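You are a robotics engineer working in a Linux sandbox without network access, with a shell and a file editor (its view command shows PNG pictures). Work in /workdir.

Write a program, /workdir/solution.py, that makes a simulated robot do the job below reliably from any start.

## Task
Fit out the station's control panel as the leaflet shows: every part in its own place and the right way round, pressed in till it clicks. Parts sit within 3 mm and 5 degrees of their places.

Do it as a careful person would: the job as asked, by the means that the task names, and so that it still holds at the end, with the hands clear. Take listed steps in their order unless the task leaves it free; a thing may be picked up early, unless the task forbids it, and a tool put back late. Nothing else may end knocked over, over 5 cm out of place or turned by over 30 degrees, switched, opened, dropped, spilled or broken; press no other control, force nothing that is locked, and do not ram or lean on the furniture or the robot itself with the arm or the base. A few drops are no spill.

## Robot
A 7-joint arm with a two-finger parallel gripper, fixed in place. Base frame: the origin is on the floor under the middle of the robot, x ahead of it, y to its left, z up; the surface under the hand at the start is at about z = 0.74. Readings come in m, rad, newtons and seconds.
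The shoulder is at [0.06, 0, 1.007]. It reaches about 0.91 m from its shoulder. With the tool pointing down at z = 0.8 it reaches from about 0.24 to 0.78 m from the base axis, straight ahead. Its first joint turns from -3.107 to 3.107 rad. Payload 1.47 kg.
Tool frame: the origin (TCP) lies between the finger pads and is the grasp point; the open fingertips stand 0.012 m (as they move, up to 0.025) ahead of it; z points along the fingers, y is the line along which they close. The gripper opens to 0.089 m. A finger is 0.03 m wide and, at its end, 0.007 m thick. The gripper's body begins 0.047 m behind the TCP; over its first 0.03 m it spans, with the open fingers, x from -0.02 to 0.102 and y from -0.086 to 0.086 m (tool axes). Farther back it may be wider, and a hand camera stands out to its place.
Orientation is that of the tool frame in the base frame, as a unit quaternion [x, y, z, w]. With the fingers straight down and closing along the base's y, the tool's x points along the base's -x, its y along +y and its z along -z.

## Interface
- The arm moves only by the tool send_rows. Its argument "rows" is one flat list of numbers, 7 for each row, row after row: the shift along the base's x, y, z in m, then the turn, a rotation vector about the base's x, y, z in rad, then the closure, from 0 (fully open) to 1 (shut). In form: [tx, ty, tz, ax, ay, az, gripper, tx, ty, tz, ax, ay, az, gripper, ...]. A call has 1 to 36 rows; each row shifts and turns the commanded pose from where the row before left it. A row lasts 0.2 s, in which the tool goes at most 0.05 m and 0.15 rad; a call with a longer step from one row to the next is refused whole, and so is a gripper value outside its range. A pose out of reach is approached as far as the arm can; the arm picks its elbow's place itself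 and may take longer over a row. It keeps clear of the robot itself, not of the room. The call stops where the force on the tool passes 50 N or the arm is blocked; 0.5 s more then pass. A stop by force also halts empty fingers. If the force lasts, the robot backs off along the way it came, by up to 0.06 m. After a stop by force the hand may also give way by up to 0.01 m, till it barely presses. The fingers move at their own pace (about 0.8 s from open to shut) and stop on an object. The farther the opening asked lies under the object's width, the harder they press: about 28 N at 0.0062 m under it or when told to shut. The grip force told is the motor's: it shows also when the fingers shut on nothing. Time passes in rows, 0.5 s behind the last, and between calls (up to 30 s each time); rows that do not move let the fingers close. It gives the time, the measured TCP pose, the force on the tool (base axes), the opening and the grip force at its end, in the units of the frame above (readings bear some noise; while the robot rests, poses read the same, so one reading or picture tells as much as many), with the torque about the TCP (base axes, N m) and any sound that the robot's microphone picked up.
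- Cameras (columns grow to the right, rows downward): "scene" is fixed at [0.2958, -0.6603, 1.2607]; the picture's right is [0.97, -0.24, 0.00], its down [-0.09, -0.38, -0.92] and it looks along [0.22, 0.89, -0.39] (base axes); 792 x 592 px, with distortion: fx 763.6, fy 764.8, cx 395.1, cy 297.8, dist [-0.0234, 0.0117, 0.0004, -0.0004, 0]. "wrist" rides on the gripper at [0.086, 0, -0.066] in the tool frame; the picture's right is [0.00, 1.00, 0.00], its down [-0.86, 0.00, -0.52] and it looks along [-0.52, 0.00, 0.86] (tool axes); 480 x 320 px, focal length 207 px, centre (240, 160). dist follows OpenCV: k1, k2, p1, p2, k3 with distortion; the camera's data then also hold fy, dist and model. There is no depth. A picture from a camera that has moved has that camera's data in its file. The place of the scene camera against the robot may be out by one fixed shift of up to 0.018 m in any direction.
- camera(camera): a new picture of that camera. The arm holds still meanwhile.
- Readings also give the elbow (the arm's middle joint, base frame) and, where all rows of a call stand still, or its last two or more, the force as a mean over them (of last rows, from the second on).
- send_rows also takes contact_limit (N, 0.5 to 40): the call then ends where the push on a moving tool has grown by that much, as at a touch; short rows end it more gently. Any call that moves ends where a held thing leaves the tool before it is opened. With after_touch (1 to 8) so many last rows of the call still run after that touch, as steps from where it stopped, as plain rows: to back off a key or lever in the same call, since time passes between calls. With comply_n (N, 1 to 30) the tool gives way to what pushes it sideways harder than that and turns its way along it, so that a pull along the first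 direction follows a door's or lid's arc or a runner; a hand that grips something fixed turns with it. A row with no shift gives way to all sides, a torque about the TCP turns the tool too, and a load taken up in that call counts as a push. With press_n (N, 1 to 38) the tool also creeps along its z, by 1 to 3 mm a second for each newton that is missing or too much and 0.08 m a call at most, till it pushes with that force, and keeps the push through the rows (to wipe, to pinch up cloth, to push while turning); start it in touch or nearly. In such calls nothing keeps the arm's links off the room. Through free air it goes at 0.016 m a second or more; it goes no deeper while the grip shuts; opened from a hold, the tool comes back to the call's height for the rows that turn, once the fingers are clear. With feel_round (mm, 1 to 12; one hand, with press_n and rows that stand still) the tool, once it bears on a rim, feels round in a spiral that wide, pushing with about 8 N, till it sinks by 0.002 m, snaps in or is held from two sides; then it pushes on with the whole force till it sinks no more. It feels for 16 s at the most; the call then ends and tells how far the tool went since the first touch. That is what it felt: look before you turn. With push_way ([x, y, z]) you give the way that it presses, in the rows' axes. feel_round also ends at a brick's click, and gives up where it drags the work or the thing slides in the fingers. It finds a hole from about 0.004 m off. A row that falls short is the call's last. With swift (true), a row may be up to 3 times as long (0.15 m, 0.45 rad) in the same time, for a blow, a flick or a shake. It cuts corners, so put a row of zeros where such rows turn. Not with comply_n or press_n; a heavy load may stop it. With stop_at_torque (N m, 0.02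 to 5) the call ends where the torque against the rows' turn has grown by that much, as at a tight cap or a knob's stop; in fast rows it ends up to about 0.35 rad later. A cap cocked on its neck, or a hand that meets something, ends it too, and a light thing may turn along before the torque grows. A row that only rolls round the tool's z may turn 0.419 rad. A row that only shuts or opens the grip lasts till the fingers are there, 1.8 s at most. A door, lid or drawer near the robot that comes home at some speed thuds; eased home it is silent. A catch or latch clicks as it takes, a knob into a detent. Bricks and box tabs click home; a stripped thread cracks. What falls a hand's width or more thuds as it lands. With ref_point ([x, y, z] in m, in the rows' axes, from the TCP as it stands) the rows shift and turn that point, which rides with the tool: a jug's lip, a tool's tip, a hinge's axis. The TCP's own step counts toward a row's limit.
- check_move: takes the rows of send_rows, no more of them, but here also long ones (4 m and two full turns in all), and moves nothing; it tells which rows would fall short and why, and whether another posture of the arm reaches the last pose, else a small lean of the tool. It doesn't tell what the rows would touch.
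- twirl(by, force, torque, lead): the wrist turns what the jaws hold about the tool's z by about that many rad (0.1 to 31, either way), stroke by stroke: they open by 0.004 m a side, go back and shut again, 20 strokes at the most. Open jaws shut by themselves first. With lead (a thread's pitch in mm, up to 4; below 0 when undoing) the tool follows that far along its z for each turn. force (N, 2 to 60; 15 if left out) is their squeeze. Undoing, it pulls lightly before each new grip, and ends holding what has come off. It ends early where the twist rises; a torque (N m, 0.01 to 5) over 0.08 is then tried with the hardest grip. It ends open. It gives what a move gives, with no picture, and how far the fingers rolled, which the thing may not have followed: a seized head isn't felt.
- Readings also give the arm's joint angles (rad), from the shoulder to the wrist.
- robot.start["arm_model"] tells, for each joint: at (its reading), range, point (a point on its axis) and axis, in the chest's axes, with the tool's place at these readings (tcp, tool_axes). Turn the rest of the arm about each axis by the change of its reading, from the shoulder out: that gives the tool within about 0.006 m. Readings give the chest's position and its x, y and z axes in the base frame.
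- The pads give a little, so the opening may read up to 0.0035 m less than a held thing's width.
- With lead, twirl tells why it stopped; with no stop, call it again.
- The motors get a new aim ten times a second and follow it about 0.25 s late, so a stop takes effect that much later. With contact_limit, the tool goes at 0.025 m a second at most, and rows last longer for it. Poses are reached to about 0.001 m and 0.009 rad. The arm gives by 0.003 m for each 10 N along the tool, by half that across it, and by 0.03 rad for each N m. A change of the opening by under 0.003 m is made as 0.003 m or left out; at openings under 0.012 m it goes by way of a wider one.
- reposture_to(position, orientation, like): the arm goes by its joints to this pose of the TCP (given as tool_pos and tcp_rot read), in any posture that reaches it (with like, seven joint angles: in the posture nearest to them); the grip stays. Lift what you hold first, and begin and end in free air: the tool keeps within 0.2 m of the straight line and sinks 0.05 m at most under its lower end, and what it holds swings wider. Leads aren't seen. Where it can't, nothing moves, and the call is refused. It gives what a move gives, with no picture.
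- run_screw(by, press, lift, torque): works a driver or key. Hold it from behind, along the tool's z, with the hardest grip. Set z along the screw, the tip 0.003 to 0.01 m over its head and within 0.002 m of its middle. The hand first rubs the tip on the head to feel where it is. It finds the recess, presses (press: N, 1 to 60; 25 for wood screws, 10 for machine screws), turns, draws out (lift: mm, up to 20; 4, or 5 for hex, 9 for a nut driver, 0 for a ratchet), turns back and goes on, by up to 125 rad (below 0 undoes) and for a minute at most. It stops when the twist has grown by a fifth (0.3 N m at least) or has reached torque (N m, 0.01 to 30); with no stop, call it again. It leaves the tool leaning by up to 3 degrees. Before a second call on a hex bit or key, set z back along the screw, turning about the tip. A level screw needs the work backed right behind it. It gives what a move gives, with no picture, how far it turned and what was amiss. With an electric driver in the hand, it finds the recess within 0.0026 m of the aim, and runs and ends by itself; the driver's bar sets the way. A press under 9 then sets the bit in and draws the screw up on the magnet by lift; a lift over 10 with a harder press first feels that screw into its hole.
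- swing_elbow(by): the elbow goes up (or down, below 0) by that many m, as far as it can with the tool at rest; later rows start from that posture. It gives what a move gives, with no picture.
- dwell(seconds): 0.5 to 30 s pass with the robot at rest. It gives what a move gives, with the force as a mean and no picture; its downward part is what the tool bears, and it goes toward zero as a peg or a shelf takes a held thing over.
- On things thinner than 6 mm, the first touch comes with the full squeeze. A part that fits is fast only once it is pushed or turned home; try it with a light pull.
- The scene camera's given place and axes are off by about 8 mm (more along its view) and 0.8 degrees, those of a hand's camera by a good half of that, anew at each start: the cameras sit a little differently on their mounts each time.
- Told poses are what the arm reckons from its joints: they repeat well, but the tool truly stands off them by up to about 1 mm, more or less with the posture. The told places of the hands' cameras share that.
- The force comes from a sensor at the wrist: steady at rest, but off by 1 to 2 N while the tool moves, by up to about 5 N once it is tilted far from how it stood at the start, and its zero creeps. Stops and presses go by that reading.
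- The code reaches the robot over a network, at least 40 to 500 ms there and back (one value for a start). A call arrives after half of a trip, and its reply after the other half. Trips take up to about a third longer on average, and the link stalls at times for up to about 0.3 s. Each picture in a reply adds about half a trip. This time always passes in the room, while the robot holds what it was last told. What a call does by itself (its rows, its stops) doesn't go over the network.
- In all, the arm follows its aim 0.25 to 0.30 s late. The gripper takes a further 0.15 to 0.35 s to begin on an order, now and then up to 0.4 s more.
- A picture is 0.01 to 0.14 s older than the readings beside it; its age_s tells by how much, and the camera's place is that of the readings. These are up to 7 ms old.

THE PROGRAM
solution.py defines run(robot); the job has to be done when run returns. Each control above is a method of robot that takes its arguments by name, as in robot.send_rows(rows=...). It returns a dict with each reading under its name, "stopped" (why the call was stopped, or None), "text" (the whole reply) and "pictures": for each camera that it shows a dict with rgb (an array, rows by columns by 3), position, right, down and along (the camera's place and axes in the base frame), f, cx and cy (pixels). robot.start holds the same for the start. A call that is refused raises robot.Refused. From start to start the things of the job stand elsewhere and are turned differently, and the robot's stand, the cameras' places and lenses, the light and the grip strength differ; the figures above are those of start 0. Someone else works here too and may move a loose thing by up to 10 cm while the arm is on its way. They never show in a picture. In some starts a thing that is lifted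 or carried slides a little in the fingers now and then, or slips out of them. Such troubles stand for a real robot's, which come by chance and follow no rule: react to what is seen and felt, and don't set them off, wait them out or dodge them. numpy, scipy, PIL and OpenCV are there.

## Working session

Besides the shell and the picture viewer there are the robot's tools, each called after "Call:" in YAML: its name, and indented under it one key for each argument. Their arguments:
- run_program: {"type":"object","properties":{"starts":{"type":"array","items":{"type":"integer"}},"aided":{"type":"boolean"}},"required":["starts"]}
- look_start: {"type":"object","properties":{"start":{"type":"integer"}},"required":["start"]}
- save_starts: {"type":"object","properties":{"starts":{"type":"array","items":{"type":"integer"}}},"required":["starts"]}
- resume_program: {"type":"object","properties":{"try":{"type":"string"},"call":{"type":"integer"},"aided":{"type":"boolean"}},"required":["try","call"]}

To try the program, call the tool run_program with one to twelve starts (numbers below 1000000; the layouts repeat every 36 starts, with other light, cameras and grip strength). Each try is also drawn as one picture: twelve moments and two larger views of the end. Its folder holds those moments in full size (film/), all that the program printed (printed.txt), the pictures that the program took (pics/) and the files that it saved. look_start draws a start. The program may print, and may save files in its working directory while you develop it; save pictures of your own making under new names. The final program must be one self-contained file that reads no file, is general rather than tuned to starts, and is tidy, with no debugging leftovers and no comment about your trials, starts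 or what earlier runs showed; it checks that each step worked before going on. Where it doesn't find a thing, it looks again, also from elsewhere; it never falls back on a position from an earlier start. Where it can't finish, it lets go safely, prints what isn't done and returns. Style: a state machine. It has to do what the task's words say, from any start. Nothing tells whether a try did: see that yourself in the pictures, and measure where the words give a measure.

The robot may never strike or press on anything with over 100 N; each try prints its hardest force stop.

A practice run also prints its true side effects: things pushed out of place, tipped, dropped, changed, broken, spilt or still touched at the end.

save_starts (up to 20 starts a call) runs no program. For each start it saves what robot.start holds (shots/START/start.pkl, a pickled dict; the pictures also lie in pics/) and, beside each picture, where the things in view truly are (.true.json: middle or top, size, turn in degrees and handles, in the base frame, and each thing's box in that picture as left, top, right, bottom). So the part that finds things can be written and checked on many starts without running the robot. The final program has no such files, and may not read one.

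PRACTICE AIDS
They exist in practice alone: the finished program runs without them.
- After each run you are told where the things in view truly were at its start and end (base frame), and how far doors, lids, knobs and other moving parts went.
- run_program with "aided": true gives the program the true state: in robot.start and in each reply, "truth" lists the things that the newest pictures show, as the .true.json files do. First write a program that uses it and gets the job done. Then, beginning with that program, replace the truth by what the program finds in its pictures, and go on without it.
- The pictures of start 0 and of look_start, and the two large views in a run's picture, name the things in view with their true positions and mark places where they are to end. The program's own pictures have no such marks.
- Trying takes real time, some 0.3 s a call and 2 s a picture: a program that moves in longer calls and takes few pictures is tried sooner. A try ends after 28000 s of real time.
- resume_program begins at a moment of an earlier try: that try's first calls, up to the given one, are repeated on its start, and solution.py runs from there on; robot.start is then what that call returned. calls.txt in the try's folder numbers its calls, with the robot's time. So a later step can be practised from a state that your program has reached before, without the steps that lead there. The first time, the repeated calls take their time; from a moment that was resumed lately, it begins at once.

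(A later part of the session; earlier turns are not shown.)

```bash
cd /workdir && cat src/a_head* src/b_shapes*
```

```text
"""Fit out the control panel as its leaflet shows.

A state machine finds the panel and the loose parts with the wrist camera, by fitting box
models to its pictures.  Part by part, in the leaflet's order, it stands the part up on a
free spot of the bench, takes it from above, measures how it sits in the fingers, plugs it
in and presses it home.  Lengths are in metres, except in the shapes, which are in mm.
"""
import itertools
from collections import namedtuple

import cv2
import numpy as np
from scipy import ndimage
from scipy.spatial.transform import Rotation

MM = 0.001
BENCH_Z = 0.74
EX, EY, UP = np.eye(3)


# ---------------------------------------------------------------- poses

def unit(v):
    return v / (np.linalg.norm(v, axis=-1, keepdims=True) + 1e-12)


def turn(rotvec):
    return cv2.Rodrigues(np.asarray(rotvec, float))[0]


def turn_of(R):
    return Rotation.from_matrix(R).as_rotvec()


def pose(R=None, p=(0, 0, 0)):
    T = np.eye(4)
    if R is not None:
        T[:3, :3] = R
    T[:3, 3] = p
    return T


def inverse(T):
    return pose(T[:3, :3].T, -T[:3, :3].T @ T[:3, 3])


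def carry(T, points):
    return points @ T[:3, :3].T + T[:3, 3]


def shifted(T, by):
    """One pose or several, moved along the base's axes."""
    out = T.copy()
    out[..., :3, 3] += by
    return out


def heading(v):
    return float(np.arctan2(v[1], v[0]))


def wrap(angle):
    return (angle + np.pi) % (2 * np.pi) - np.pi


def gap_between(A, B):
    """Distance and angle between two poses."""
    cos = (np.sum(A[:3, :3] * B[:3, :3]) - 1) / 2
    return np.linalg.norm(A[:3, 3] - B[:3, 3]), np.arccos(np.clip(cos, -1, 1))


# ---------------------------------------------------------------- shapes

COLOURS = {
    'bench': (122, 140, 155), 'floor': (32, 31, 36), 'black': (14, 17, 22), 'coal': (32, 35, 39),
    'grey': (128, 131, 132), 'white': (200, 203, 196), 'green': (25, 135, 58), 'red': (180, 28, 22),
    'blue': (20, 88, 175), 'orange': (205, 120, 20), 'amber': (205, 108, 18), 'purple': (95, 45, 142),
    'yellow': (200, 172, 10), 'steel': (170, 174, 177), 'plate': (170, 173, 175), 'duct': (160, 162, 164),
    'rail': (150, 145, 130), 'rack': (44, 54, 62), 'gold': (205, 168, 62), 'socket': (30, 68, 155),
    'beige': (135, 135, 122), 'paper': (190, 190, 178),
}
COLOUR_NAMES = list(COLOURS)
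PALETTE = np.array(list(COLOURS.values()), np.float32)
FILM = 0.06
LEAFLET_LEAN = np.radians(30)
BAYS = ((-83, 42), (-39, 42), (-2, 28), (28, 28), (58, 28), (86, 24))
RELAY_X, FUSE_X = (-122, -80, -38, 4), (56, 90, 124)
RELAY_PINS = ((-7.6, -9.8), (7.6, -9.8), (-5, 9.8), (5, 9.8))
RACK_Y, RAIL_Y, CROWN_Y = 38, -60, 5
BAY_FLOOR, RELAY_TOP, FUSE_FLOOR, CARD_FLOOR = 25.5, 37.5, 28.5, 4


def box(x, y, z, colour, bevel=0.0):
    """One box from three ranges; a single number is a width about zero."""
    ranges = [sorted(r) if np.ndim(r) else (-r / 2, r / 2) for r in (x, y, z)]
    return [(*np.transpose(ranges), colour, bevel)]


def about(middle, width):
    return middle - width / 2, middle + width / 2


def walls(x, y, outer, inner, z, colour):
    """The four walls of a pocket centred on x, y."""
    out = []
    for s in (-1, 1):
        out += box((x + s * inner[0] / 2, x + s * outer[0] / 2), about(y, outer[1]), z, colour)
        out += box(about(x, inner[0]), (y + s * inner[1] / 2, y + s * outer[1] / 2), z, colour)
    return out


def grown(boxes, by):
    return [(lo - by, hi + by, *rest) for lo, hi, *rest in boxes]


def moved_boxes(boxes, by):
    return [(lo + by, hi + by, *rest) for lo, hi, *rest in boxes]


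class Shape:
    """A rigid thing made of coloured boxes, with points spread along its edges."""

    def __init__(self, boxes, spacing=1.5):
        self.boxes = boxes
        self.lo = np.array([b[0] for b in boxes]) * MM
        self.hi = np.array([b[1] for b in boxes]) * MM
        self.colour = np.array([COLOUR_NAMES.index(b[2]) for b in boxes])
        self.bounds = np.array([self.lo.min(0), self.hi.max(0)])
        self.middle = self.bounds.mean(0)
        self.size = self.bounds[1] - self.bounds[0]
        self.bulky = np.flatnonzero((self.hi - self.lo).min(1) > 0.9 * MM)
        self.corners = np.where(np.indices((2, 2, 2)).reshape(3, 8).T, self.hi[:, None], self.lo[:, None])
        points, axes, owners, sides = [], [], [], []
        for i, (lo, hi) in enumerate(zip(self.lo, self.hi)):
            size, inset = hi - lo, boxes[i][3] * MM
            for axis, s1, s2 in itertools.product(range(3), (-1, 1), (-1, 1)):
                side = np.roll([0, s1, s2], axis)
                if size[axis] < 1.5 * MM or np.any((size < 0.2 * MM) & (side < 0)):
                    continue
                n = max(1, int(size[axis] / (spacing * MM)) - 1)
                along = (np.arange(n) - (n - 1) / 2) * spacing * MM
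                points.append((lo + hi) / 2 + side * (size / 2 - inset) + np.outer(along, np.eye(3)[axis]))
                axes += [axis] * n
                owners += [i] * n
                sides += [side] * n
        self.edge_point = np.vstack(points)
        self.edge_axis, self.edge_owner, self.edge_side = np.array(axes), np.array(owners), np.array(sides)

    def keep_edges_near(self, point, radius):
        near = np.linalg.norm(self.edge_point - point, axis=1) < radius
        self.edge_point, self.edge_axis = self.edge_point[near], self.edge_axis[near]
        self.edge_owner, self.edge_side = self.edge_owner[near], self.edge_side[near]
        return self

    def cast(self, origin, rays):
        """For each ray: where along it the shape is first met (inf for never), which box, which axis."""
        step = (1 / np.where(np.abs(rays) < 1e-9, 1e-9, rays)).astype(np.float32)
        lo, hi = (self.lo - origin).astype(np.float32), (self.hi - origin).astype(np.float32)
        enter, leave = 0, np.inf
        for k in range(3):
            a, b = np.outer(step[:, k], lo[:, k]), np.outer(step[:, k], hi[:, k])
            enter, leave = np.maximum(enter, np.minimum(a, b)), np.minimum(leave, np.maximum(a, b))
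        enter[enter >= leave] = np.inf
        first = enter.argmin(1)
        axis = np.minimum(lo[first] * step, hi[first] * step).argmax(1)
        return enter[np.arange(len(rays)), first], first, axis

    def seen_from(self, eye, n):
        """Surface points spread evenly over the outline, their colours, and the outline's area."""
        ahead = unit(self.middle - eye)
        side = unit(np.cross(ahead, (0.38, 0.53, 0.76)))
        frame = np.array([side, np.cross(ahead, side)])
        spans = 1.1 * np.abs(frame) @ self.size
        grid = (np.indices((n, n)).reshape(2, -1).T + 0.5) / n - 0.5
        rays = self.middle - eye + (grid * spans) @ frame
        reach, which, _ = self.cast(eye, rays)
        hit = np.isfinite(reach)
        return eye + rays[hit] * reach[hit, None], self.colour[which[hit]], spans.prod() * hit.mean()


def module_shape(width, top, colour, crown):
    out = box(width, 50, (8, top), colour, 0.25) + box(width - 6, 44, (0, 8), 'black')
    out += box(width - 3.4, (-24, -17), (top, top + FILM), 'black' if colour == 'white' else 'white')
    for z in np.arange(16, top - 7, 5):
        out += box(width - 8, (25, 25 + FILM), about(z, 1.6), 'black')
    if crown == 'socket':
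        out += walls(0, CROWN_Y, (17.8, 35.8), (12.6, 30.6), (top, top + 6), 'black')
    elif crown == 'slot':
        out += walls(0, CROWN_Y, (31, 10), (25, 3.6), (top, top + 10.5), 'steel')
    return Shape(out)


def terminal_shape(colour):
    out = box(16, 34, (6, 24), colour, 0.2) + box(12, 30, (0, 6), colour)
    for y in np.arange(-12.5, 13, 5):
        out += box(about(4, 3.8), about(y, 3.4), (24, 24 + FILM), 'black')
        out += box(about(-3.5, 3.3), about(y, 3.3), (24, 24.3), 'steel')
    return Shape(out, 1.2)


def relay_shape():
    out = box(22, 28, (11, 43.3), 'orange', 0.4) + box(22, 28, (7, 11), 'black', 0.2)
    out += box(10, (-12, -5), (43.3, 44), 'blue')
    for x, y in RELAY_PINS:
        out += box(about(x, 2), about(y, 2), (0, 7), 'steel')
    return Shape(out, 1.2)


def fuse_shape(colour):
    return Shape(box(15, 30, (7, 25), colour, 0.25) + box(11, 26, (0, 7), 'black'), 1.2)


def card_shape():
    return Shape(box(24, 3, (0, 32), 'yellow'), 1.2)


def holder_shape(with_card):
    out = box(54, 20, (0, CARD_FLOOR), 'black') + walls(0, 0, (31, 10), (25, 3.6), (CARD_FLOOR, 12), 'black')
    return Shape(out + (box(24, 3, (CARD_FLOOR, CARD_FLOOR + 32), 'yellow') if with_card else []))


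def leaflet_shape(thickness, height):
    """The sheet, with z up its slope and y into its back."""
    return Shape(box(420, (0, thickness), (0, height), 'paper'), 5)


def panel_shape():
    out = box(310, (-104.3, 105.7), (9, 12), 'plate') + box((-134, 130), (84, 104), (12, 30), 'duct')
    out += box(290, about(RACK_Y, 35), (12, 19.5), 'rail') + box(290, about(RAIL_Y, 35), (12, 19.5), 'rail')
    left, right, top = -105, 99, BAY_FLOOR + 8
    out += box((-107, 101), about(RACK_Y, 56), (19.5, BAY_FLOOR), 'rack')
    for s in (-1, 1):
        out += box((left, right), (RACK_Y + s * 22.3, RACK_Y + s * 26), (BAY_FLOOR, top), 'rack')
    ends = [left] + [x + s * (w - 5.4) / 2 for x, w in BAYS for s in (-1, 1)] + [right]
    for a, b in zip(ends[::2], ends[1::2]):
        out += box((a, b), about(RACK_Y, 44.6), (BAY_FLOOR, top), 'rack')
    for x, _ in BAYS:
        out += box(about(x, 6.3), about(RACK_Y, 28.5), (BAY_FLOOR, BAY_FLOOR + FILM), 'gold')
    for x in (-112.8, 106.8):
        out += box(about(x, 10.2), about(RACK_Y, 44), (19.5, 35.5), 'duct')
    for x in RELAY_X:
        out += box(about(x, 28.5), about(RAIL_Y, 61.5), (19.5, 27.5), 'socket')
        out += box(about(x, 28.5), about(RAIL_Y, 29), (27.5, RELAY_TOP), 'socket')
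        for u, v in RELAY_PINS:
            out += box(about(x + u, 3.7), about(RAIL_Y + v, 3.7), (RELAY_TOP, RELAY_TOP + FILM), 'black')
    for x in FUSE_X:
        out += box(about(x, 19), about(RAIL_Y, 58), (19.5, FUSE_FLOOR), 'beige')
        out += walls(x, RAIL_Y, (17.8, 32.8), (11.6, 26.6), (FUSE_FLOOR, FUSE_FLOOR + 7), 'beige')
    return Shape(out, 2.0)


def fingertip_reach(opening):
    """How far the fingertips stand ahead of the TCP at this opening."""
    return np.sqrt(0.055 ** 2 - (opening / 2 - 0.009) ** 2) - 0.030


def finger_boxes(opening):
    w, tip = opening / MM / 2, fingertip_reach(opening) / MM
    out = []
    for s in (-1, 1):
        for x, y, z in ((31, (0, 7.5), (38, 0)), (18, (7, 13), (42, 8)), (30, (0, 20), (56, 38)),
                        (30, (0, 34), (72, 52)), (30, (0, 51), (92, 66))):
            out += box(x, (s * (w + y[0]), s * (w + y[1])), (tip - z[0], tip - z[1]), 'black')
    return out


def body_boxes():
    """The gripper's housing, the camera on its stalk, and the flange."""
    return (box(48, 104, (-60, -47), 'white') + box(62, 104, (-85, -60), 'white')
            + box(76, 104, (-195, -85), 'white') + box((-57, -32), 34, (-124, -84), 'black')
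            + box((74, 113), 26, (-104, -68), 'black') + box((36, 90), 14, (-132, -88), 'black'))
```

```bash
cd /workdir && cat src/c_vision* src/d_find*
```

```text
# ---------------------------------------------------------------- pictures and edge fitting

def opponent(rgb):
    """Brightness, red against green, and green against blue."""
    return rgb @ np.array([[1 / 3, 1, 0], [1 / 3, -1, 1], [1 / 3, 0, -1]], np.float32)


BIN_LOW, BIN_SIZE, BIN_COUNT = np.array([0, -150, -141]), np.array([6, 3, 3]), np.array([48, 120, 115])


def colour_table():
    """The log likelihood of every binned colour for each material, under any shade and glare."""
    shades = {1.25: 0.4, 1.1: 1.5, 0.95: 2, 0.8: 1.2, 0.65: 0.8, 0.5: 0.6, 0.35: 0.25}
    glares = {0: 1, 35: 0.5, 60: 0.2, 90: 0.08, 125: 0.04, 160: 0.02}
    table = []
    for name, rgb in zip(COLOUR_NAMES, PALETTE):
        if name == 'bench':
            looks = [(rgb.mean() * k + (rgb - rgb.mean()) * k ** 0.4, w) for k, w in shades.items()]
        else:
            looks = [(np.hypot(rgb * k, g), w * u) for k, w in shades.items() for g, u in glares.items()]
        means, weights = opponent(np.array([a for a, _ in looks])), np.array([w for _, w in looks])
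        tint = 3 + 0.05 * np.linalg.norm(means[:, 1:], axis=1)
        bells = []
        for k, spread in enumerate((8 + 0.04 * means[:, 0], tint, tint)):
            z = (BIN_LOW[k] + BIN_SIZE[k] * np.arange(BIN_COUNT[k]) - means[:, k, None]) / spread[:, None]
            bells.append((1 + z ** 2 / 6) ** -3.5 / (2.6 * spread[:, None]))
        density = (bells[0].T * weights / weights.sum()) @ (bells[1][:, :, None] * bells[2][:, None]).reshape(len(looks), -1)
        table.append(np.log(density.ravel() + 1e-8).astype(np.float32))
    return np.array(table)


COLOUR_TABLE = colour_table()
BEST_COLOUR = COLOUR_TABLE.max(0)
PROOF = 3.0


class View:
    """A wrist picture.  mount is the camera's pose in the tool frame, shared by all views."""

    def __init__(self, picture, tool, opening, mount):
        self.f, self.centre = picture['f'], np.array([picture['cx'], picture['cy']]) - 0.5
        self.raw = np.asarray(picture['rgb'], np.float32)
        self.image = self.raw
        self.height, self.width = self.raw.shape[:2]
        self.tool, self.opening, self.mount = tool, opening, mount
        self.hand = (Shape(grown(finger_boxes(opening), 1), 50), tool)
        self.pixels = np.indices((self.width, self.height)).T
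        self.code = self.blind = self.bare = self.ground = self.top = None

    @property
    def camera(self):
        return self.tool @ self.mount

    def balance(self, gain):
        """Scale the channels so that the bench has its usual colour, and bin the colours."""
        self.image = self.raw * np.float32(gain)
        bins = np.clip(np.rint((opponent(self.image) - BIN_LOW) / BIN_SIZE), 0, BIN_COUNT - 1).astype(int)
        self.code = np.ravel_multi_index(bins.transpose(2, 0, 1), BIN_COUNT)

    def silhouettes(self, shape, T):
        """Outline, colour and top height of each box of a shape, the lowest first."""
        corners = carry(T, shape.corners[shape.bulky])
        pixels, depth = self.project(corners)
        tops = corners[..., 2].max(1)
        for i in np.argsort(tops):
            if depth[i].min() > 0.005:
                yield cv2.convexHull(np.rint(pixels[i]).astype(np.int32)), int(shape.colour[shape.bulky[i]]), tops[i]

    def expect(self, things):
        """Note what each pixel would show if there were only these things (shape, pose)."""
        self.ground, self.top = self.bare.copy(), np.zeros(self.bare.shape, np.float32)
        for shape, T in sorted(things, key=lambda thing: carry(thing[1], thing[0].corners)[..., 2].max()):
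            for outline, colour, top in self.silhouettes(shape, T):
                cv2.fillConvexPoly(self.ground, outline, colour)
                cv2.fillConvexPoly(self.top, outline, float(top))

    def evidence(self, points, colours):
        """How much better these colours at these points explain the picture than what is expected there.

        Also tells which of the points the picture can say anything about.
        """
        pixels, depth = self.project(points)
        u = np.clip(np.rint(pixels[..., 0]), 0, self.width - 1).astype(int)
        v = np.clip(np.rint(pixels[..., 1]), 0, self.height - 1).astype(int)
        code, seen = self.code[v, u], self.shows(pixels, 0) & (depth > 0.02) & ~self.blind[v, u]
        likely = COLOUR_TABLE[colours, code]
        proof = np.minimum(likely - COLOUR_TABLE[self.ground[v, u], code], PROOF)
        proof = np.maximum(np.minimum(proof, PROOF - 0.7 * (BEST_COLOUR[code] - likely - 1)), -PROOF)
        seen &= (points[..., 2] > self.top[v, u]) | (proof > 1)
        return proof * seen, seen

    def project(self, points):
        """Pixels and depths of points in the base frame."""
        local = carry(inverse(self.camera), points)
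        depth = np.maximum(local[..., 2], 1e-3)
        return local[..., :2] / depth[..., None] * self.f + self.centre, local[..., 2]

    def rays(self, pixels):
        flat = (np.asarray(pixels, float) - self.centre) / self.f
        return np.concatenate([flat, np.ones_like(flat[..., :1])], -1) @ self.camera[:3, :3].T

    def onto(self, pixels, z):
        """Where the pixels' rays meet the level plane at height z."""
        rays, eye = self.rays(pixels), self.camera[:3, 3]
        return eye + rays * (z - eye[2]) / np.minimum(rays[..., 2:], -1e-3)

    def shows(self, pixels, border=2):
        return np.all((pixels >= border) & (pixels < np.array([self.width, self.height]) - 1 - border), -1)

    def hidden(self, points, blockers):
        """Which points lie behind the fingers or one of the blockers (shape, pose)."""
        eye = self.camera[:3, 3]
        out = np.zeros(len(points), bool)
        rays = unit(points - eye)
        for shape, T in [self.hand] + list(blockers):
            offset = carry(T, shape.middle) - eye
            reach = max(offset @ offset - shape.size @ shape.size / 4, 0)
            near = np.flatnonzero(rays @ offset >= np.sqrt(reach)) if reach else np.arange(len(points))
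            if len(near):
                back = inverse(T)
                out[near] |= shape.cast(carry(back, eye), (points[near] - eye) @ T[:3, :3])[0] < 0.995
        return out


def sample(image, pixels):
    """Bilinear values of an image at an array of pixels with two leading dimensions."""
    pixels = np.asarray(pixels, np.float32)
    return cv2.remap(image, pixels, None, cv2.INTER_LINEAR, borderMode=cv2.BORDER_REPLICATE)


class Outline:
    """The edges of a shape that a view should show, and the colour step expected across each."""

    def __init__(self, view, shape, T, blockers=(), on_bench=True):
        eye = carry(inverse(T), view.camera[:3, 3])
        rays = shape.edge_point - eye
        pixels, depth = view.project(carry(T, shape.edge_point))
        facing = (rays * shape.edge_side < 0).any(1)
        index = np.flatnonzero(view.shows(pixels, 4) & (depth > 0.02) & facing)
        rays, depth = rays[index], depth[index]
        across = unit(np.cross(np.eye(3)[shape.edge_axis[index]], rays))
        offset = across * (0.8 * depth / view.f)[:, None]
        hits = [shape.cast(eye, rays + s * offset) for s in (-1, 1)]
        own = [(box_ == shape.edge_owner[index]) & (np.abs(t - 1) * depth < 4 * MM) for t, box_, _ in hits]
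        covered = [(t - 1) * depth < -4 * MM for t, _, _ in hits]
        colours = [np.where(np.isfinite(t), shape.colour[box_], 0) for t, box_, _ in hits]
        backdrop = ~np.isfinite(hits[0][0]) | ~np.isfinite(hits[1][0])
        alike = (colours[0] == colours[1]) & (hits[0][2] == hits[1][2])
        keep = (own[0] | own[1]) & ~covered[0] & ~covered[1] & ~alike
        for s in (-2.5, 2.5):
            keep[keep] &= ~view.hidden(carry(T, (eye + rays + s * offset)[keep]), blockers)
        step = (PALETTE[colours[1]] - PALETTE[colours[0]])[keep]
        signed = np.linalg.norm(step, axis=1) > 55
        if not on_bench:
            signed &= ~backdrop[keep]
        self.view, self.index = view, index[keep]
        self.points, self.across = shape.edge_point[self.index], across[keep]
        self.along = np.eye(3)[shape.edge_axis[self.index]]
        self.step, self.signed = unit(step), signed
        self.weight = np.where((colours[0] == colours[1])[keep], 0.4, 1.0)

    def search(self, T, reach):
        """Look across each edge for the picture's own edge, up to reach pixels away."""
        view, world = self.view, carry(T, self.points)
        pixels = view.project(world)[0]
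        tangent = unit(view.project(world + self.along @ T[:3, :3].T * MM)[0] - pixels)
        normal = tangent[:, ::-1] * (1, -1)
        outward = view.project(world + self.across @ T[:3, :3].T * MM)[0] - pixels
        normal *= np.sign(np.sum(normal * outward, 1))[:, None]
        s = np.arange(-np.ceil(reach) - 1.5, np.ceil(reach) + 1.6, 0.5)
        line = pixels[:, None] + normal[:, None] * s[:, None]
        profile = sum(sample(view.image, line + k * tangent[:, None]) for k in (-1, 0, 1)) / 3
        slope = profile[:, 3:] - profile[:, :-3]
        s = s[3:] - 0.75
        size = np.linalg.norm(slope, axis=2)
        power = np.where(self.signed[:, None], np.einsum('nsc,nc->ns', slope, self.step), size)
        mid = power[:, 1:-1]
        peak = (mid >= power[:, :-2]) & (mid > power[:, 2:]) & (mid > 0)
        merit = np.sqrt(np.maximum(mid, 0)) * peak * np.exp(-0.5 * (s[1:-1] / (0.7 * reach)) ** 2)
        best, rows = merit.argmax(1) + 1, np.arange(len(pixels))
        a, b, c = (power[rows, best + k] for k in (-1, 0, 1))
        shift = s[best] + 0.5 * np.clip(0.5 * (a - c) / np.minimum(a - 2 * b + c, -1e-6), -0.5, 0.5)
        self.normal, self.found = normal, pixels + normal * shift[:, None]
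        self.trust = np.clip((b - 4) / 16, 0, 1) * (merit.max(1) > 0) * self.weight

    def errors(self, T):
        """Pixel errors, the points in the base frame, and each error's gradient by its point."""
        view, world = self.view, carry(T, self.points)
        pixels, depth = view.project(world)
        flat = (pixels - view.centre) / view.f
        local = np.c_[self.normal, -np.sum(self.normal * flat, 1)] * (view.f / depth)[:, None]
        return np.sum((pixels - self.found) * self.normal, 1), world, local @ view.camera[:3, :3].T


def robust(errors, scale):
    return np.maximum(1 - (errors / scale) ** 2, 0) ** 2


def nudged(T, step, pivot):
    R = turn(step[3:])
    return pose(R @ T[:3, :3], R @ (T[:3, 3] - pivot) + pivot + step[:3])


def fit_edges(views, shape, T, slack, reaches=(5, 3, 2, 1.5), blockers=(), on_bench=True, axes=None):
    """Refine a pose.  slack: how far it may move (3 shifts, 3 turns) along axes (the base's).

    Returns the pose and the share of the expected edges that the pictures bear out.
    """
    basis = np.kron(np.eye(2), np.eye(3) if axes is None else axes)
    prior = basis @ np.diag(1 / np.square(slack)) @ basis.T
    moved, share = np.zeros(6), 0.0
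    for reach in reaches:
        outlines = [o for o in (Outline(v, shape, T, blockers, on_bench) for v in views) if len(o.points) > 5]
        if not outlines:
            return T, 0.0
        for outline in outlines:
            outline.search(T, reach)
        trust = np.concatenate([o.trust for o in outlines])
        for _ in range(3):
            errors, world, gradient = (np.concatenate(a) for a in zip(*(o.errors(T) for o in outlines)))
            pivot = carry(T, shape.middle)
            J = np.c_[gradient, np.cross(world - pivot, gradient)]
            w = trust * robust(errors, 1.2 * reach)
            step = -np.linalg.solve(J.T @ (J * w[:, None]) + prior, J.T @ (w * errors) + prior @ moved)
            T, moved = nudged(T, step, pivot), moved + step
        share = np.sum(trust * robust(errors, 2.0)) / sum(o.weight.sum() for o in outlines)
    return T, float(share)


def fit_mount(views, shape, T, mount, reaches):
    """Refine a level thing's pose together with the camera's mount, which is changed in place.

    The thing's height is left alone until the search has narrowed.
    """
    share = 0.0
    for reach in reaches:
        slack = [0.05, 0.05, 0.01 if reach < 3 else 1e-7, 1e-7, 1e-7, 0.2] + [0.01] * 3 + [0.02] * 3
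        prior = np.diag(1 / np.square(slack))
        outlines = [o for o in (Outline(v, shape, T) for v in views) if len(o.points) > 5]
        for outline in outlines:
            outline.search(T, reach)
        for _ in range(3):
            H, g, good = prior.copy(), np.zeros(12), 0.0
            for outline in outlines:
                errors, world, gradient = outline.errors(T)
                camera = outline.view.camera
                local, local_gradient = carry(inverse(camera), world), gradient @ camera[:3, :3]
                J = np.c_[gradient, np.cross(world - T[:3, 3], gradient),
                          -local_gradient, -np.cross(local, local_gradient)]
                w = outline.trust * robust(errors, 1.2 * reach)
                H += J.T @ (J * w[:, None])
                g += J.T @ (w * errors)
                good += np.sum(outline.trust * robust(errors, 2.0))
            step = -np.linalg.solve(H, g)
            T = nudged(T, step[:6], T[:3, 3])
            mount[:] = mount @ pose(turn(step[9:]), step[6:9])
        share = good / max(sum(o.weight.sum() for o in outlines), 1)
    return T, float(share)



# ---------------------------------------------------------------- finding things

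def match_panel(view, shape):
    """Match the panel's top view against a picture at every heading, then fit its edges."""
    cell, height = 0.005, 0.025
    x, y = np.meshgrid(np.arange(-0.17, 0.171, cell), np.arange(-0.12, 0.121, cell))
    reach, which, _ = shape.cast(UP * 5, np.c_[x.ravel(), y.ravel(), np.full(x.size, height - 5)])
    template = PALETTE[np.where(np.isfinite(reach), shape.colour[which], 0)].reshape(*x.shape, 3)
    template = cv2.GaussianBlur(template, (0, 0), 1.0)
    middle = view.onto(view.centre, BENCH_Z + height)
    x, y = np.meshgrid(*[np.arange(-0.55, 0.551, cell)] * 2)
    grid = np.stack([x, y, 0 * x], -1)
    image, best = cv2.GaussianBlur(view.raw, (0, 0), 1.5), (-1.0, None)
    for yaw in np.radians(np.arange(0, 360, 3)):
        T = pose(turn(UP * yaw), middle)
        match = cv2.matchTemplate(sample(image, view.project(carry(T, grid))[0]), template, cv2.TM_CCOEFF_NORMED)
        _, score, _, (column, row) = cv2.minMaxLoc(match)
        if score > best[0]:
            at = grid[row + template.shape[0] // 2, column + template.shape[1] // 2]
            best = score, T @ pose(None, at - UP * height)
    T, _ = fit_edges([view], shape, best[1], (0.02, 0.02, 1e-6, 1e-6, 1e-6, 0.1), (4, 3, 2, 1.5))
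    return T, best[0]


def weigh(views, shape, T, shifts=np.zeros((1, 3)), n=16):
    """The evidence for a shape at a pose, moved by each of the shifts, and how much of it is seen.

    Both are areas summed over the views, so their ratio runs from -PROOF to PROOF.
    """
    total, seen = np.zeros(len(shifts)), np.full(len(shifts), 1e-9)
    for view in views:
        points, colours, area = shape.seen_from(carry(inverse(T), view.camera[:3, 3]), n)
        if len(points):
            proof, shown = view.evidence(carry(T, points) + shifts[:, None], colours)
            total, seen = total + area * proof.mean(1), seen + area * shown.mean(1)
    return total, seen


def resting(shape, up, yaw, at):
    """The pose of a shape on the bench with its axis up pointing upward and its middle over at."""
    other = np.roll(np.abs(up), 1)
    R = turn(UP * yaw) @ np.array([other, np.cross(up, other), up])
    return pose(R, np.array([at[0], at[1], BENCH_Z + np.abs(up) @ shape.size / 2]) - R @ shape.middle)


def upper_side(T):
    """The shape's own axis that points most nearly upward."""
    k = np.argmax(np.abs(T[2, :3]))
    return np.eye(3)[k] * np.sign(T[2, k])


def spun(shape, T, rotvec):
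    return nudged(T, np.r_[0, 0, 0, rotvec], carry(T, shape.middle))


def level_grid(reach, count):
    line = np.linspace(-reach, reach, count)
    return np.array([(x, y, 0) for x in line for y in line])


def best_of(views, shape, poses, shifts, keep=1, n=16):
    """The poses, each at its best shift, that have the most evidence."""
    found = []
    for T in poses:
        total = weigh(views, shape, T, shifts, n)[0]
        found.append((total.max(), shifted(T, shifts[total.argmax()])))
    return [T for _, T in sorted(found, key=lambda f: -f[0])[:keep]]


def climb(views, shape, T, reach, angle, rounds=3):
    """Slide and spin a thing on the bench to where its evidence peaks."""
    for k in range(rounds):
        poses = [spun(shape, T, UP * a * angle / 2 ** k) for a in (0, -1, 1)]
        T = best_of(views, shape, poses, level_grid(reach / 2 ** k, 5), n=26)[0]
    return T


def showing(views, point, count):
    """The views that show a point best."""
    merit = []
    for view in views:
        pixel, depth = view.project(point)
        clear = depth > 0.03 and view.shows(pixel, 8) and not view.blind[int(pixel[1]), int(pixel[0])]
        merit.append(clear / np.linalg.norm(point - view.camera[:3, 3]))
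    return [views[i] for i in np.argsort(merit)[::-1][:count] if merit[i] > 0]


def hints(views, colour, points, spread, count):
    """Places in a grid of points where the views show a colour that nothing known explains."""
    total, seen = np.zeros(points.shape[:2]), np.zeros(points.shape[:2])
    for view in views:
        proof, shown = view.evidence(points, COLOUR_NAMES.index(colour))
        total, seen = total + np.maximum(proof, 0), seen + shown
    mean = ndimage.gaussian_filter(total / np.maximum(seen, 1), spread)
    peaks = (mean == ndimage.maximum_filter(mean, 5)) & (mean > 0.4)
    return points[peaks][np.argsort(-mean[peaks])[:count]]


def find_leaflet(views, panel):
    """The pose of the leaflet, which leans behind the panel, or None."""
    strip, sheet = leaflet_shape(FILM, 110), leaflet_shape(FILM, 297)
    lean = turn(-EX * LEAFLET_LEAN)
    poses = [panel @ pose(turn(UP * a) @ lean, (0, 0.22, 0.005)) for a in np.radians(np.arange(-40, 41, 4))]
    T = climb(views, strip, best_of(views, strip, poses, level_grid(0.2, 27), n=20)[0], 0.012, 0.04)
    fits = [fit_edges(views, sheet, shifted(T, T[:3, 0] * along), (0.02, 0.02, 1e-5, 1e-5, 1e-5, 0.05), (8, 5, 3, 2))
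            for along in (0, -0.02, 0.02, -0.04, 0.04)]
    T, share = max(fits, key=lambda fit: fit[1])
    return T if share > 0.45 else None


ON_BENCH = (0.004, 0.004, 0.0003, 0.002, 0.002, 0.15)
HALF_TURNS = [np.zeros(3)] + list(np.pi * np.eye(3))


def judge(views, shape, T):
    """The mean evidence over what is seen of a shape, and the evidence for each view."""
    total, seen = weigh(views, shape, T, n=44)
    return float(total[0] / seen[0]), float(total[0] / max(len(views), 1))


Fit = namedtuple('Fit', 'pose match share')
CLEAR_SHARE = 0.72


def fit_resting(views, shape, T, blockers):
    T, share = fit_edges(views, shape, T, ON_BENCH, (4, 2.5, 1.5), blockers)
    return Fit(T, judge(views, shape, T)[0], share)


def settle(views, shape, T, blockers):
    """Fit a resting thing each of the four ways round that fill the same box; in doubt, the given way wins."""
    fits = [fit_resting(views, shape, spun(shape, T, T[:3, :3] @ half_turn), blockers) for half_turn in HALF_TURNS]
    note('   ways', [round(f.share, 2) for f in fits]) if len(views) == 1 and max(f.share for f in fits[1:]) > fits[0].share else None
    return max(fits, key=lambda fit: fit.share + 0.1 * fit.match + 0.05 * (fit is fits[0])
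               + 0.04 * (fit.pose[2, :3] @ T[2, :3] > 0))


def convincing(match, share):
    return (match > 1.0 and share > 0.4 and match + 2 * share > 2.3) or (match > 0.3 and share > CLEAR_SHARE)


def confirms(fit, T):
    """Whether a fit bears out an expected pose; that takes less than finding a thing anew."""
    distance, angle = gap_between(fit.pose, T)
    return distance < 0.004 and angle < 0.15 and fit.match > 0 and fit.share > 0.6


def recognise(views, shape, T, blockers):
    """Settle a thing; where the fit is doubtful, also try it slid about and spun by quarter turns."""
    fits = [settle(views, shape, T, blockers)]
    for quarter in 0, 2, 1, 3:
        if fits[-1].share > CLEAR_SHARE:
            break
        S = climb(views, shape, spun(shape, T, UP * quarter * np.pi / 2), 0.009, 0.15, rounds=4)
        fits.append(settle(views, shape, S, blockers))
    return max(fits, key=lambda fit: fit.share + 0.15 * fit.match + 0.08 * (fit is fits[0]))


IN_HAND = (0.0003, 0.0002, 0.002, 0.005, 0.04, 0.005)


def find_slide(view, shape, held):
    """A held thing's new pose in the tool frame if the picture shows that it has slid, else None."""
    T, closing = view.tool @ held, view.tool[:3, 1]
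    level = unit(np.cross(closing, UP))
    axes = np.array([level, closing, np.cross(level, closing)]).T

    def fit(S):
        return fit_edges([view], shape, S, IN_HAND, (4, 2.5, 1.5, 1.5), on_bench=False, axes=axes)

    def near(S, reach, angle, count):
        poses = [spun(shape, S, closing * a) for a in np.linspace(-angle, angle, count)]
        return poses, level_grid(reach, count) @ axes[:, [0, 2, 1]].T

    fits = [fit(shifted(T, -UP * by)) for by in (0, 0.004, 0.008)]
    if max(share for _, share in fits) < 0.65:
        for S in best_of([view], shape, *near(T, 0.032, 1.1, 17), keep=6, n=24):
            fits.append(fit(best_of([view], shape, *near(S, 0.003, 0.08, 5), n=30)[0]))
    S, share = max(fits, key=lambda f: f[1] + 0.1 * (f is fits[0]))
    points = Outline(view, shape, S).points
    note('grip?', [round(f[1], 2) for f in fits]) if share < 0.48 else None
    if share < 0.48 or not len(points):
        return None
    moved = np.linalg.norm(view.project(carry(S, points))[0] - view.project(carry(T, points))[0], axis=1).mean()
    note('grip', moved, 1000 * (carry(S, shape.middle) - carry(T, shape.middle)) @ axes, np.degrees(turn_of(S[:3, :3] @ T[:3, :3].T) @ closing), [round(f[1], 2) for f in fits], 'SLID' * bool(moved > 2.2))
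    return inverse(view.tool) @ S if moved > 2.2 else None
```

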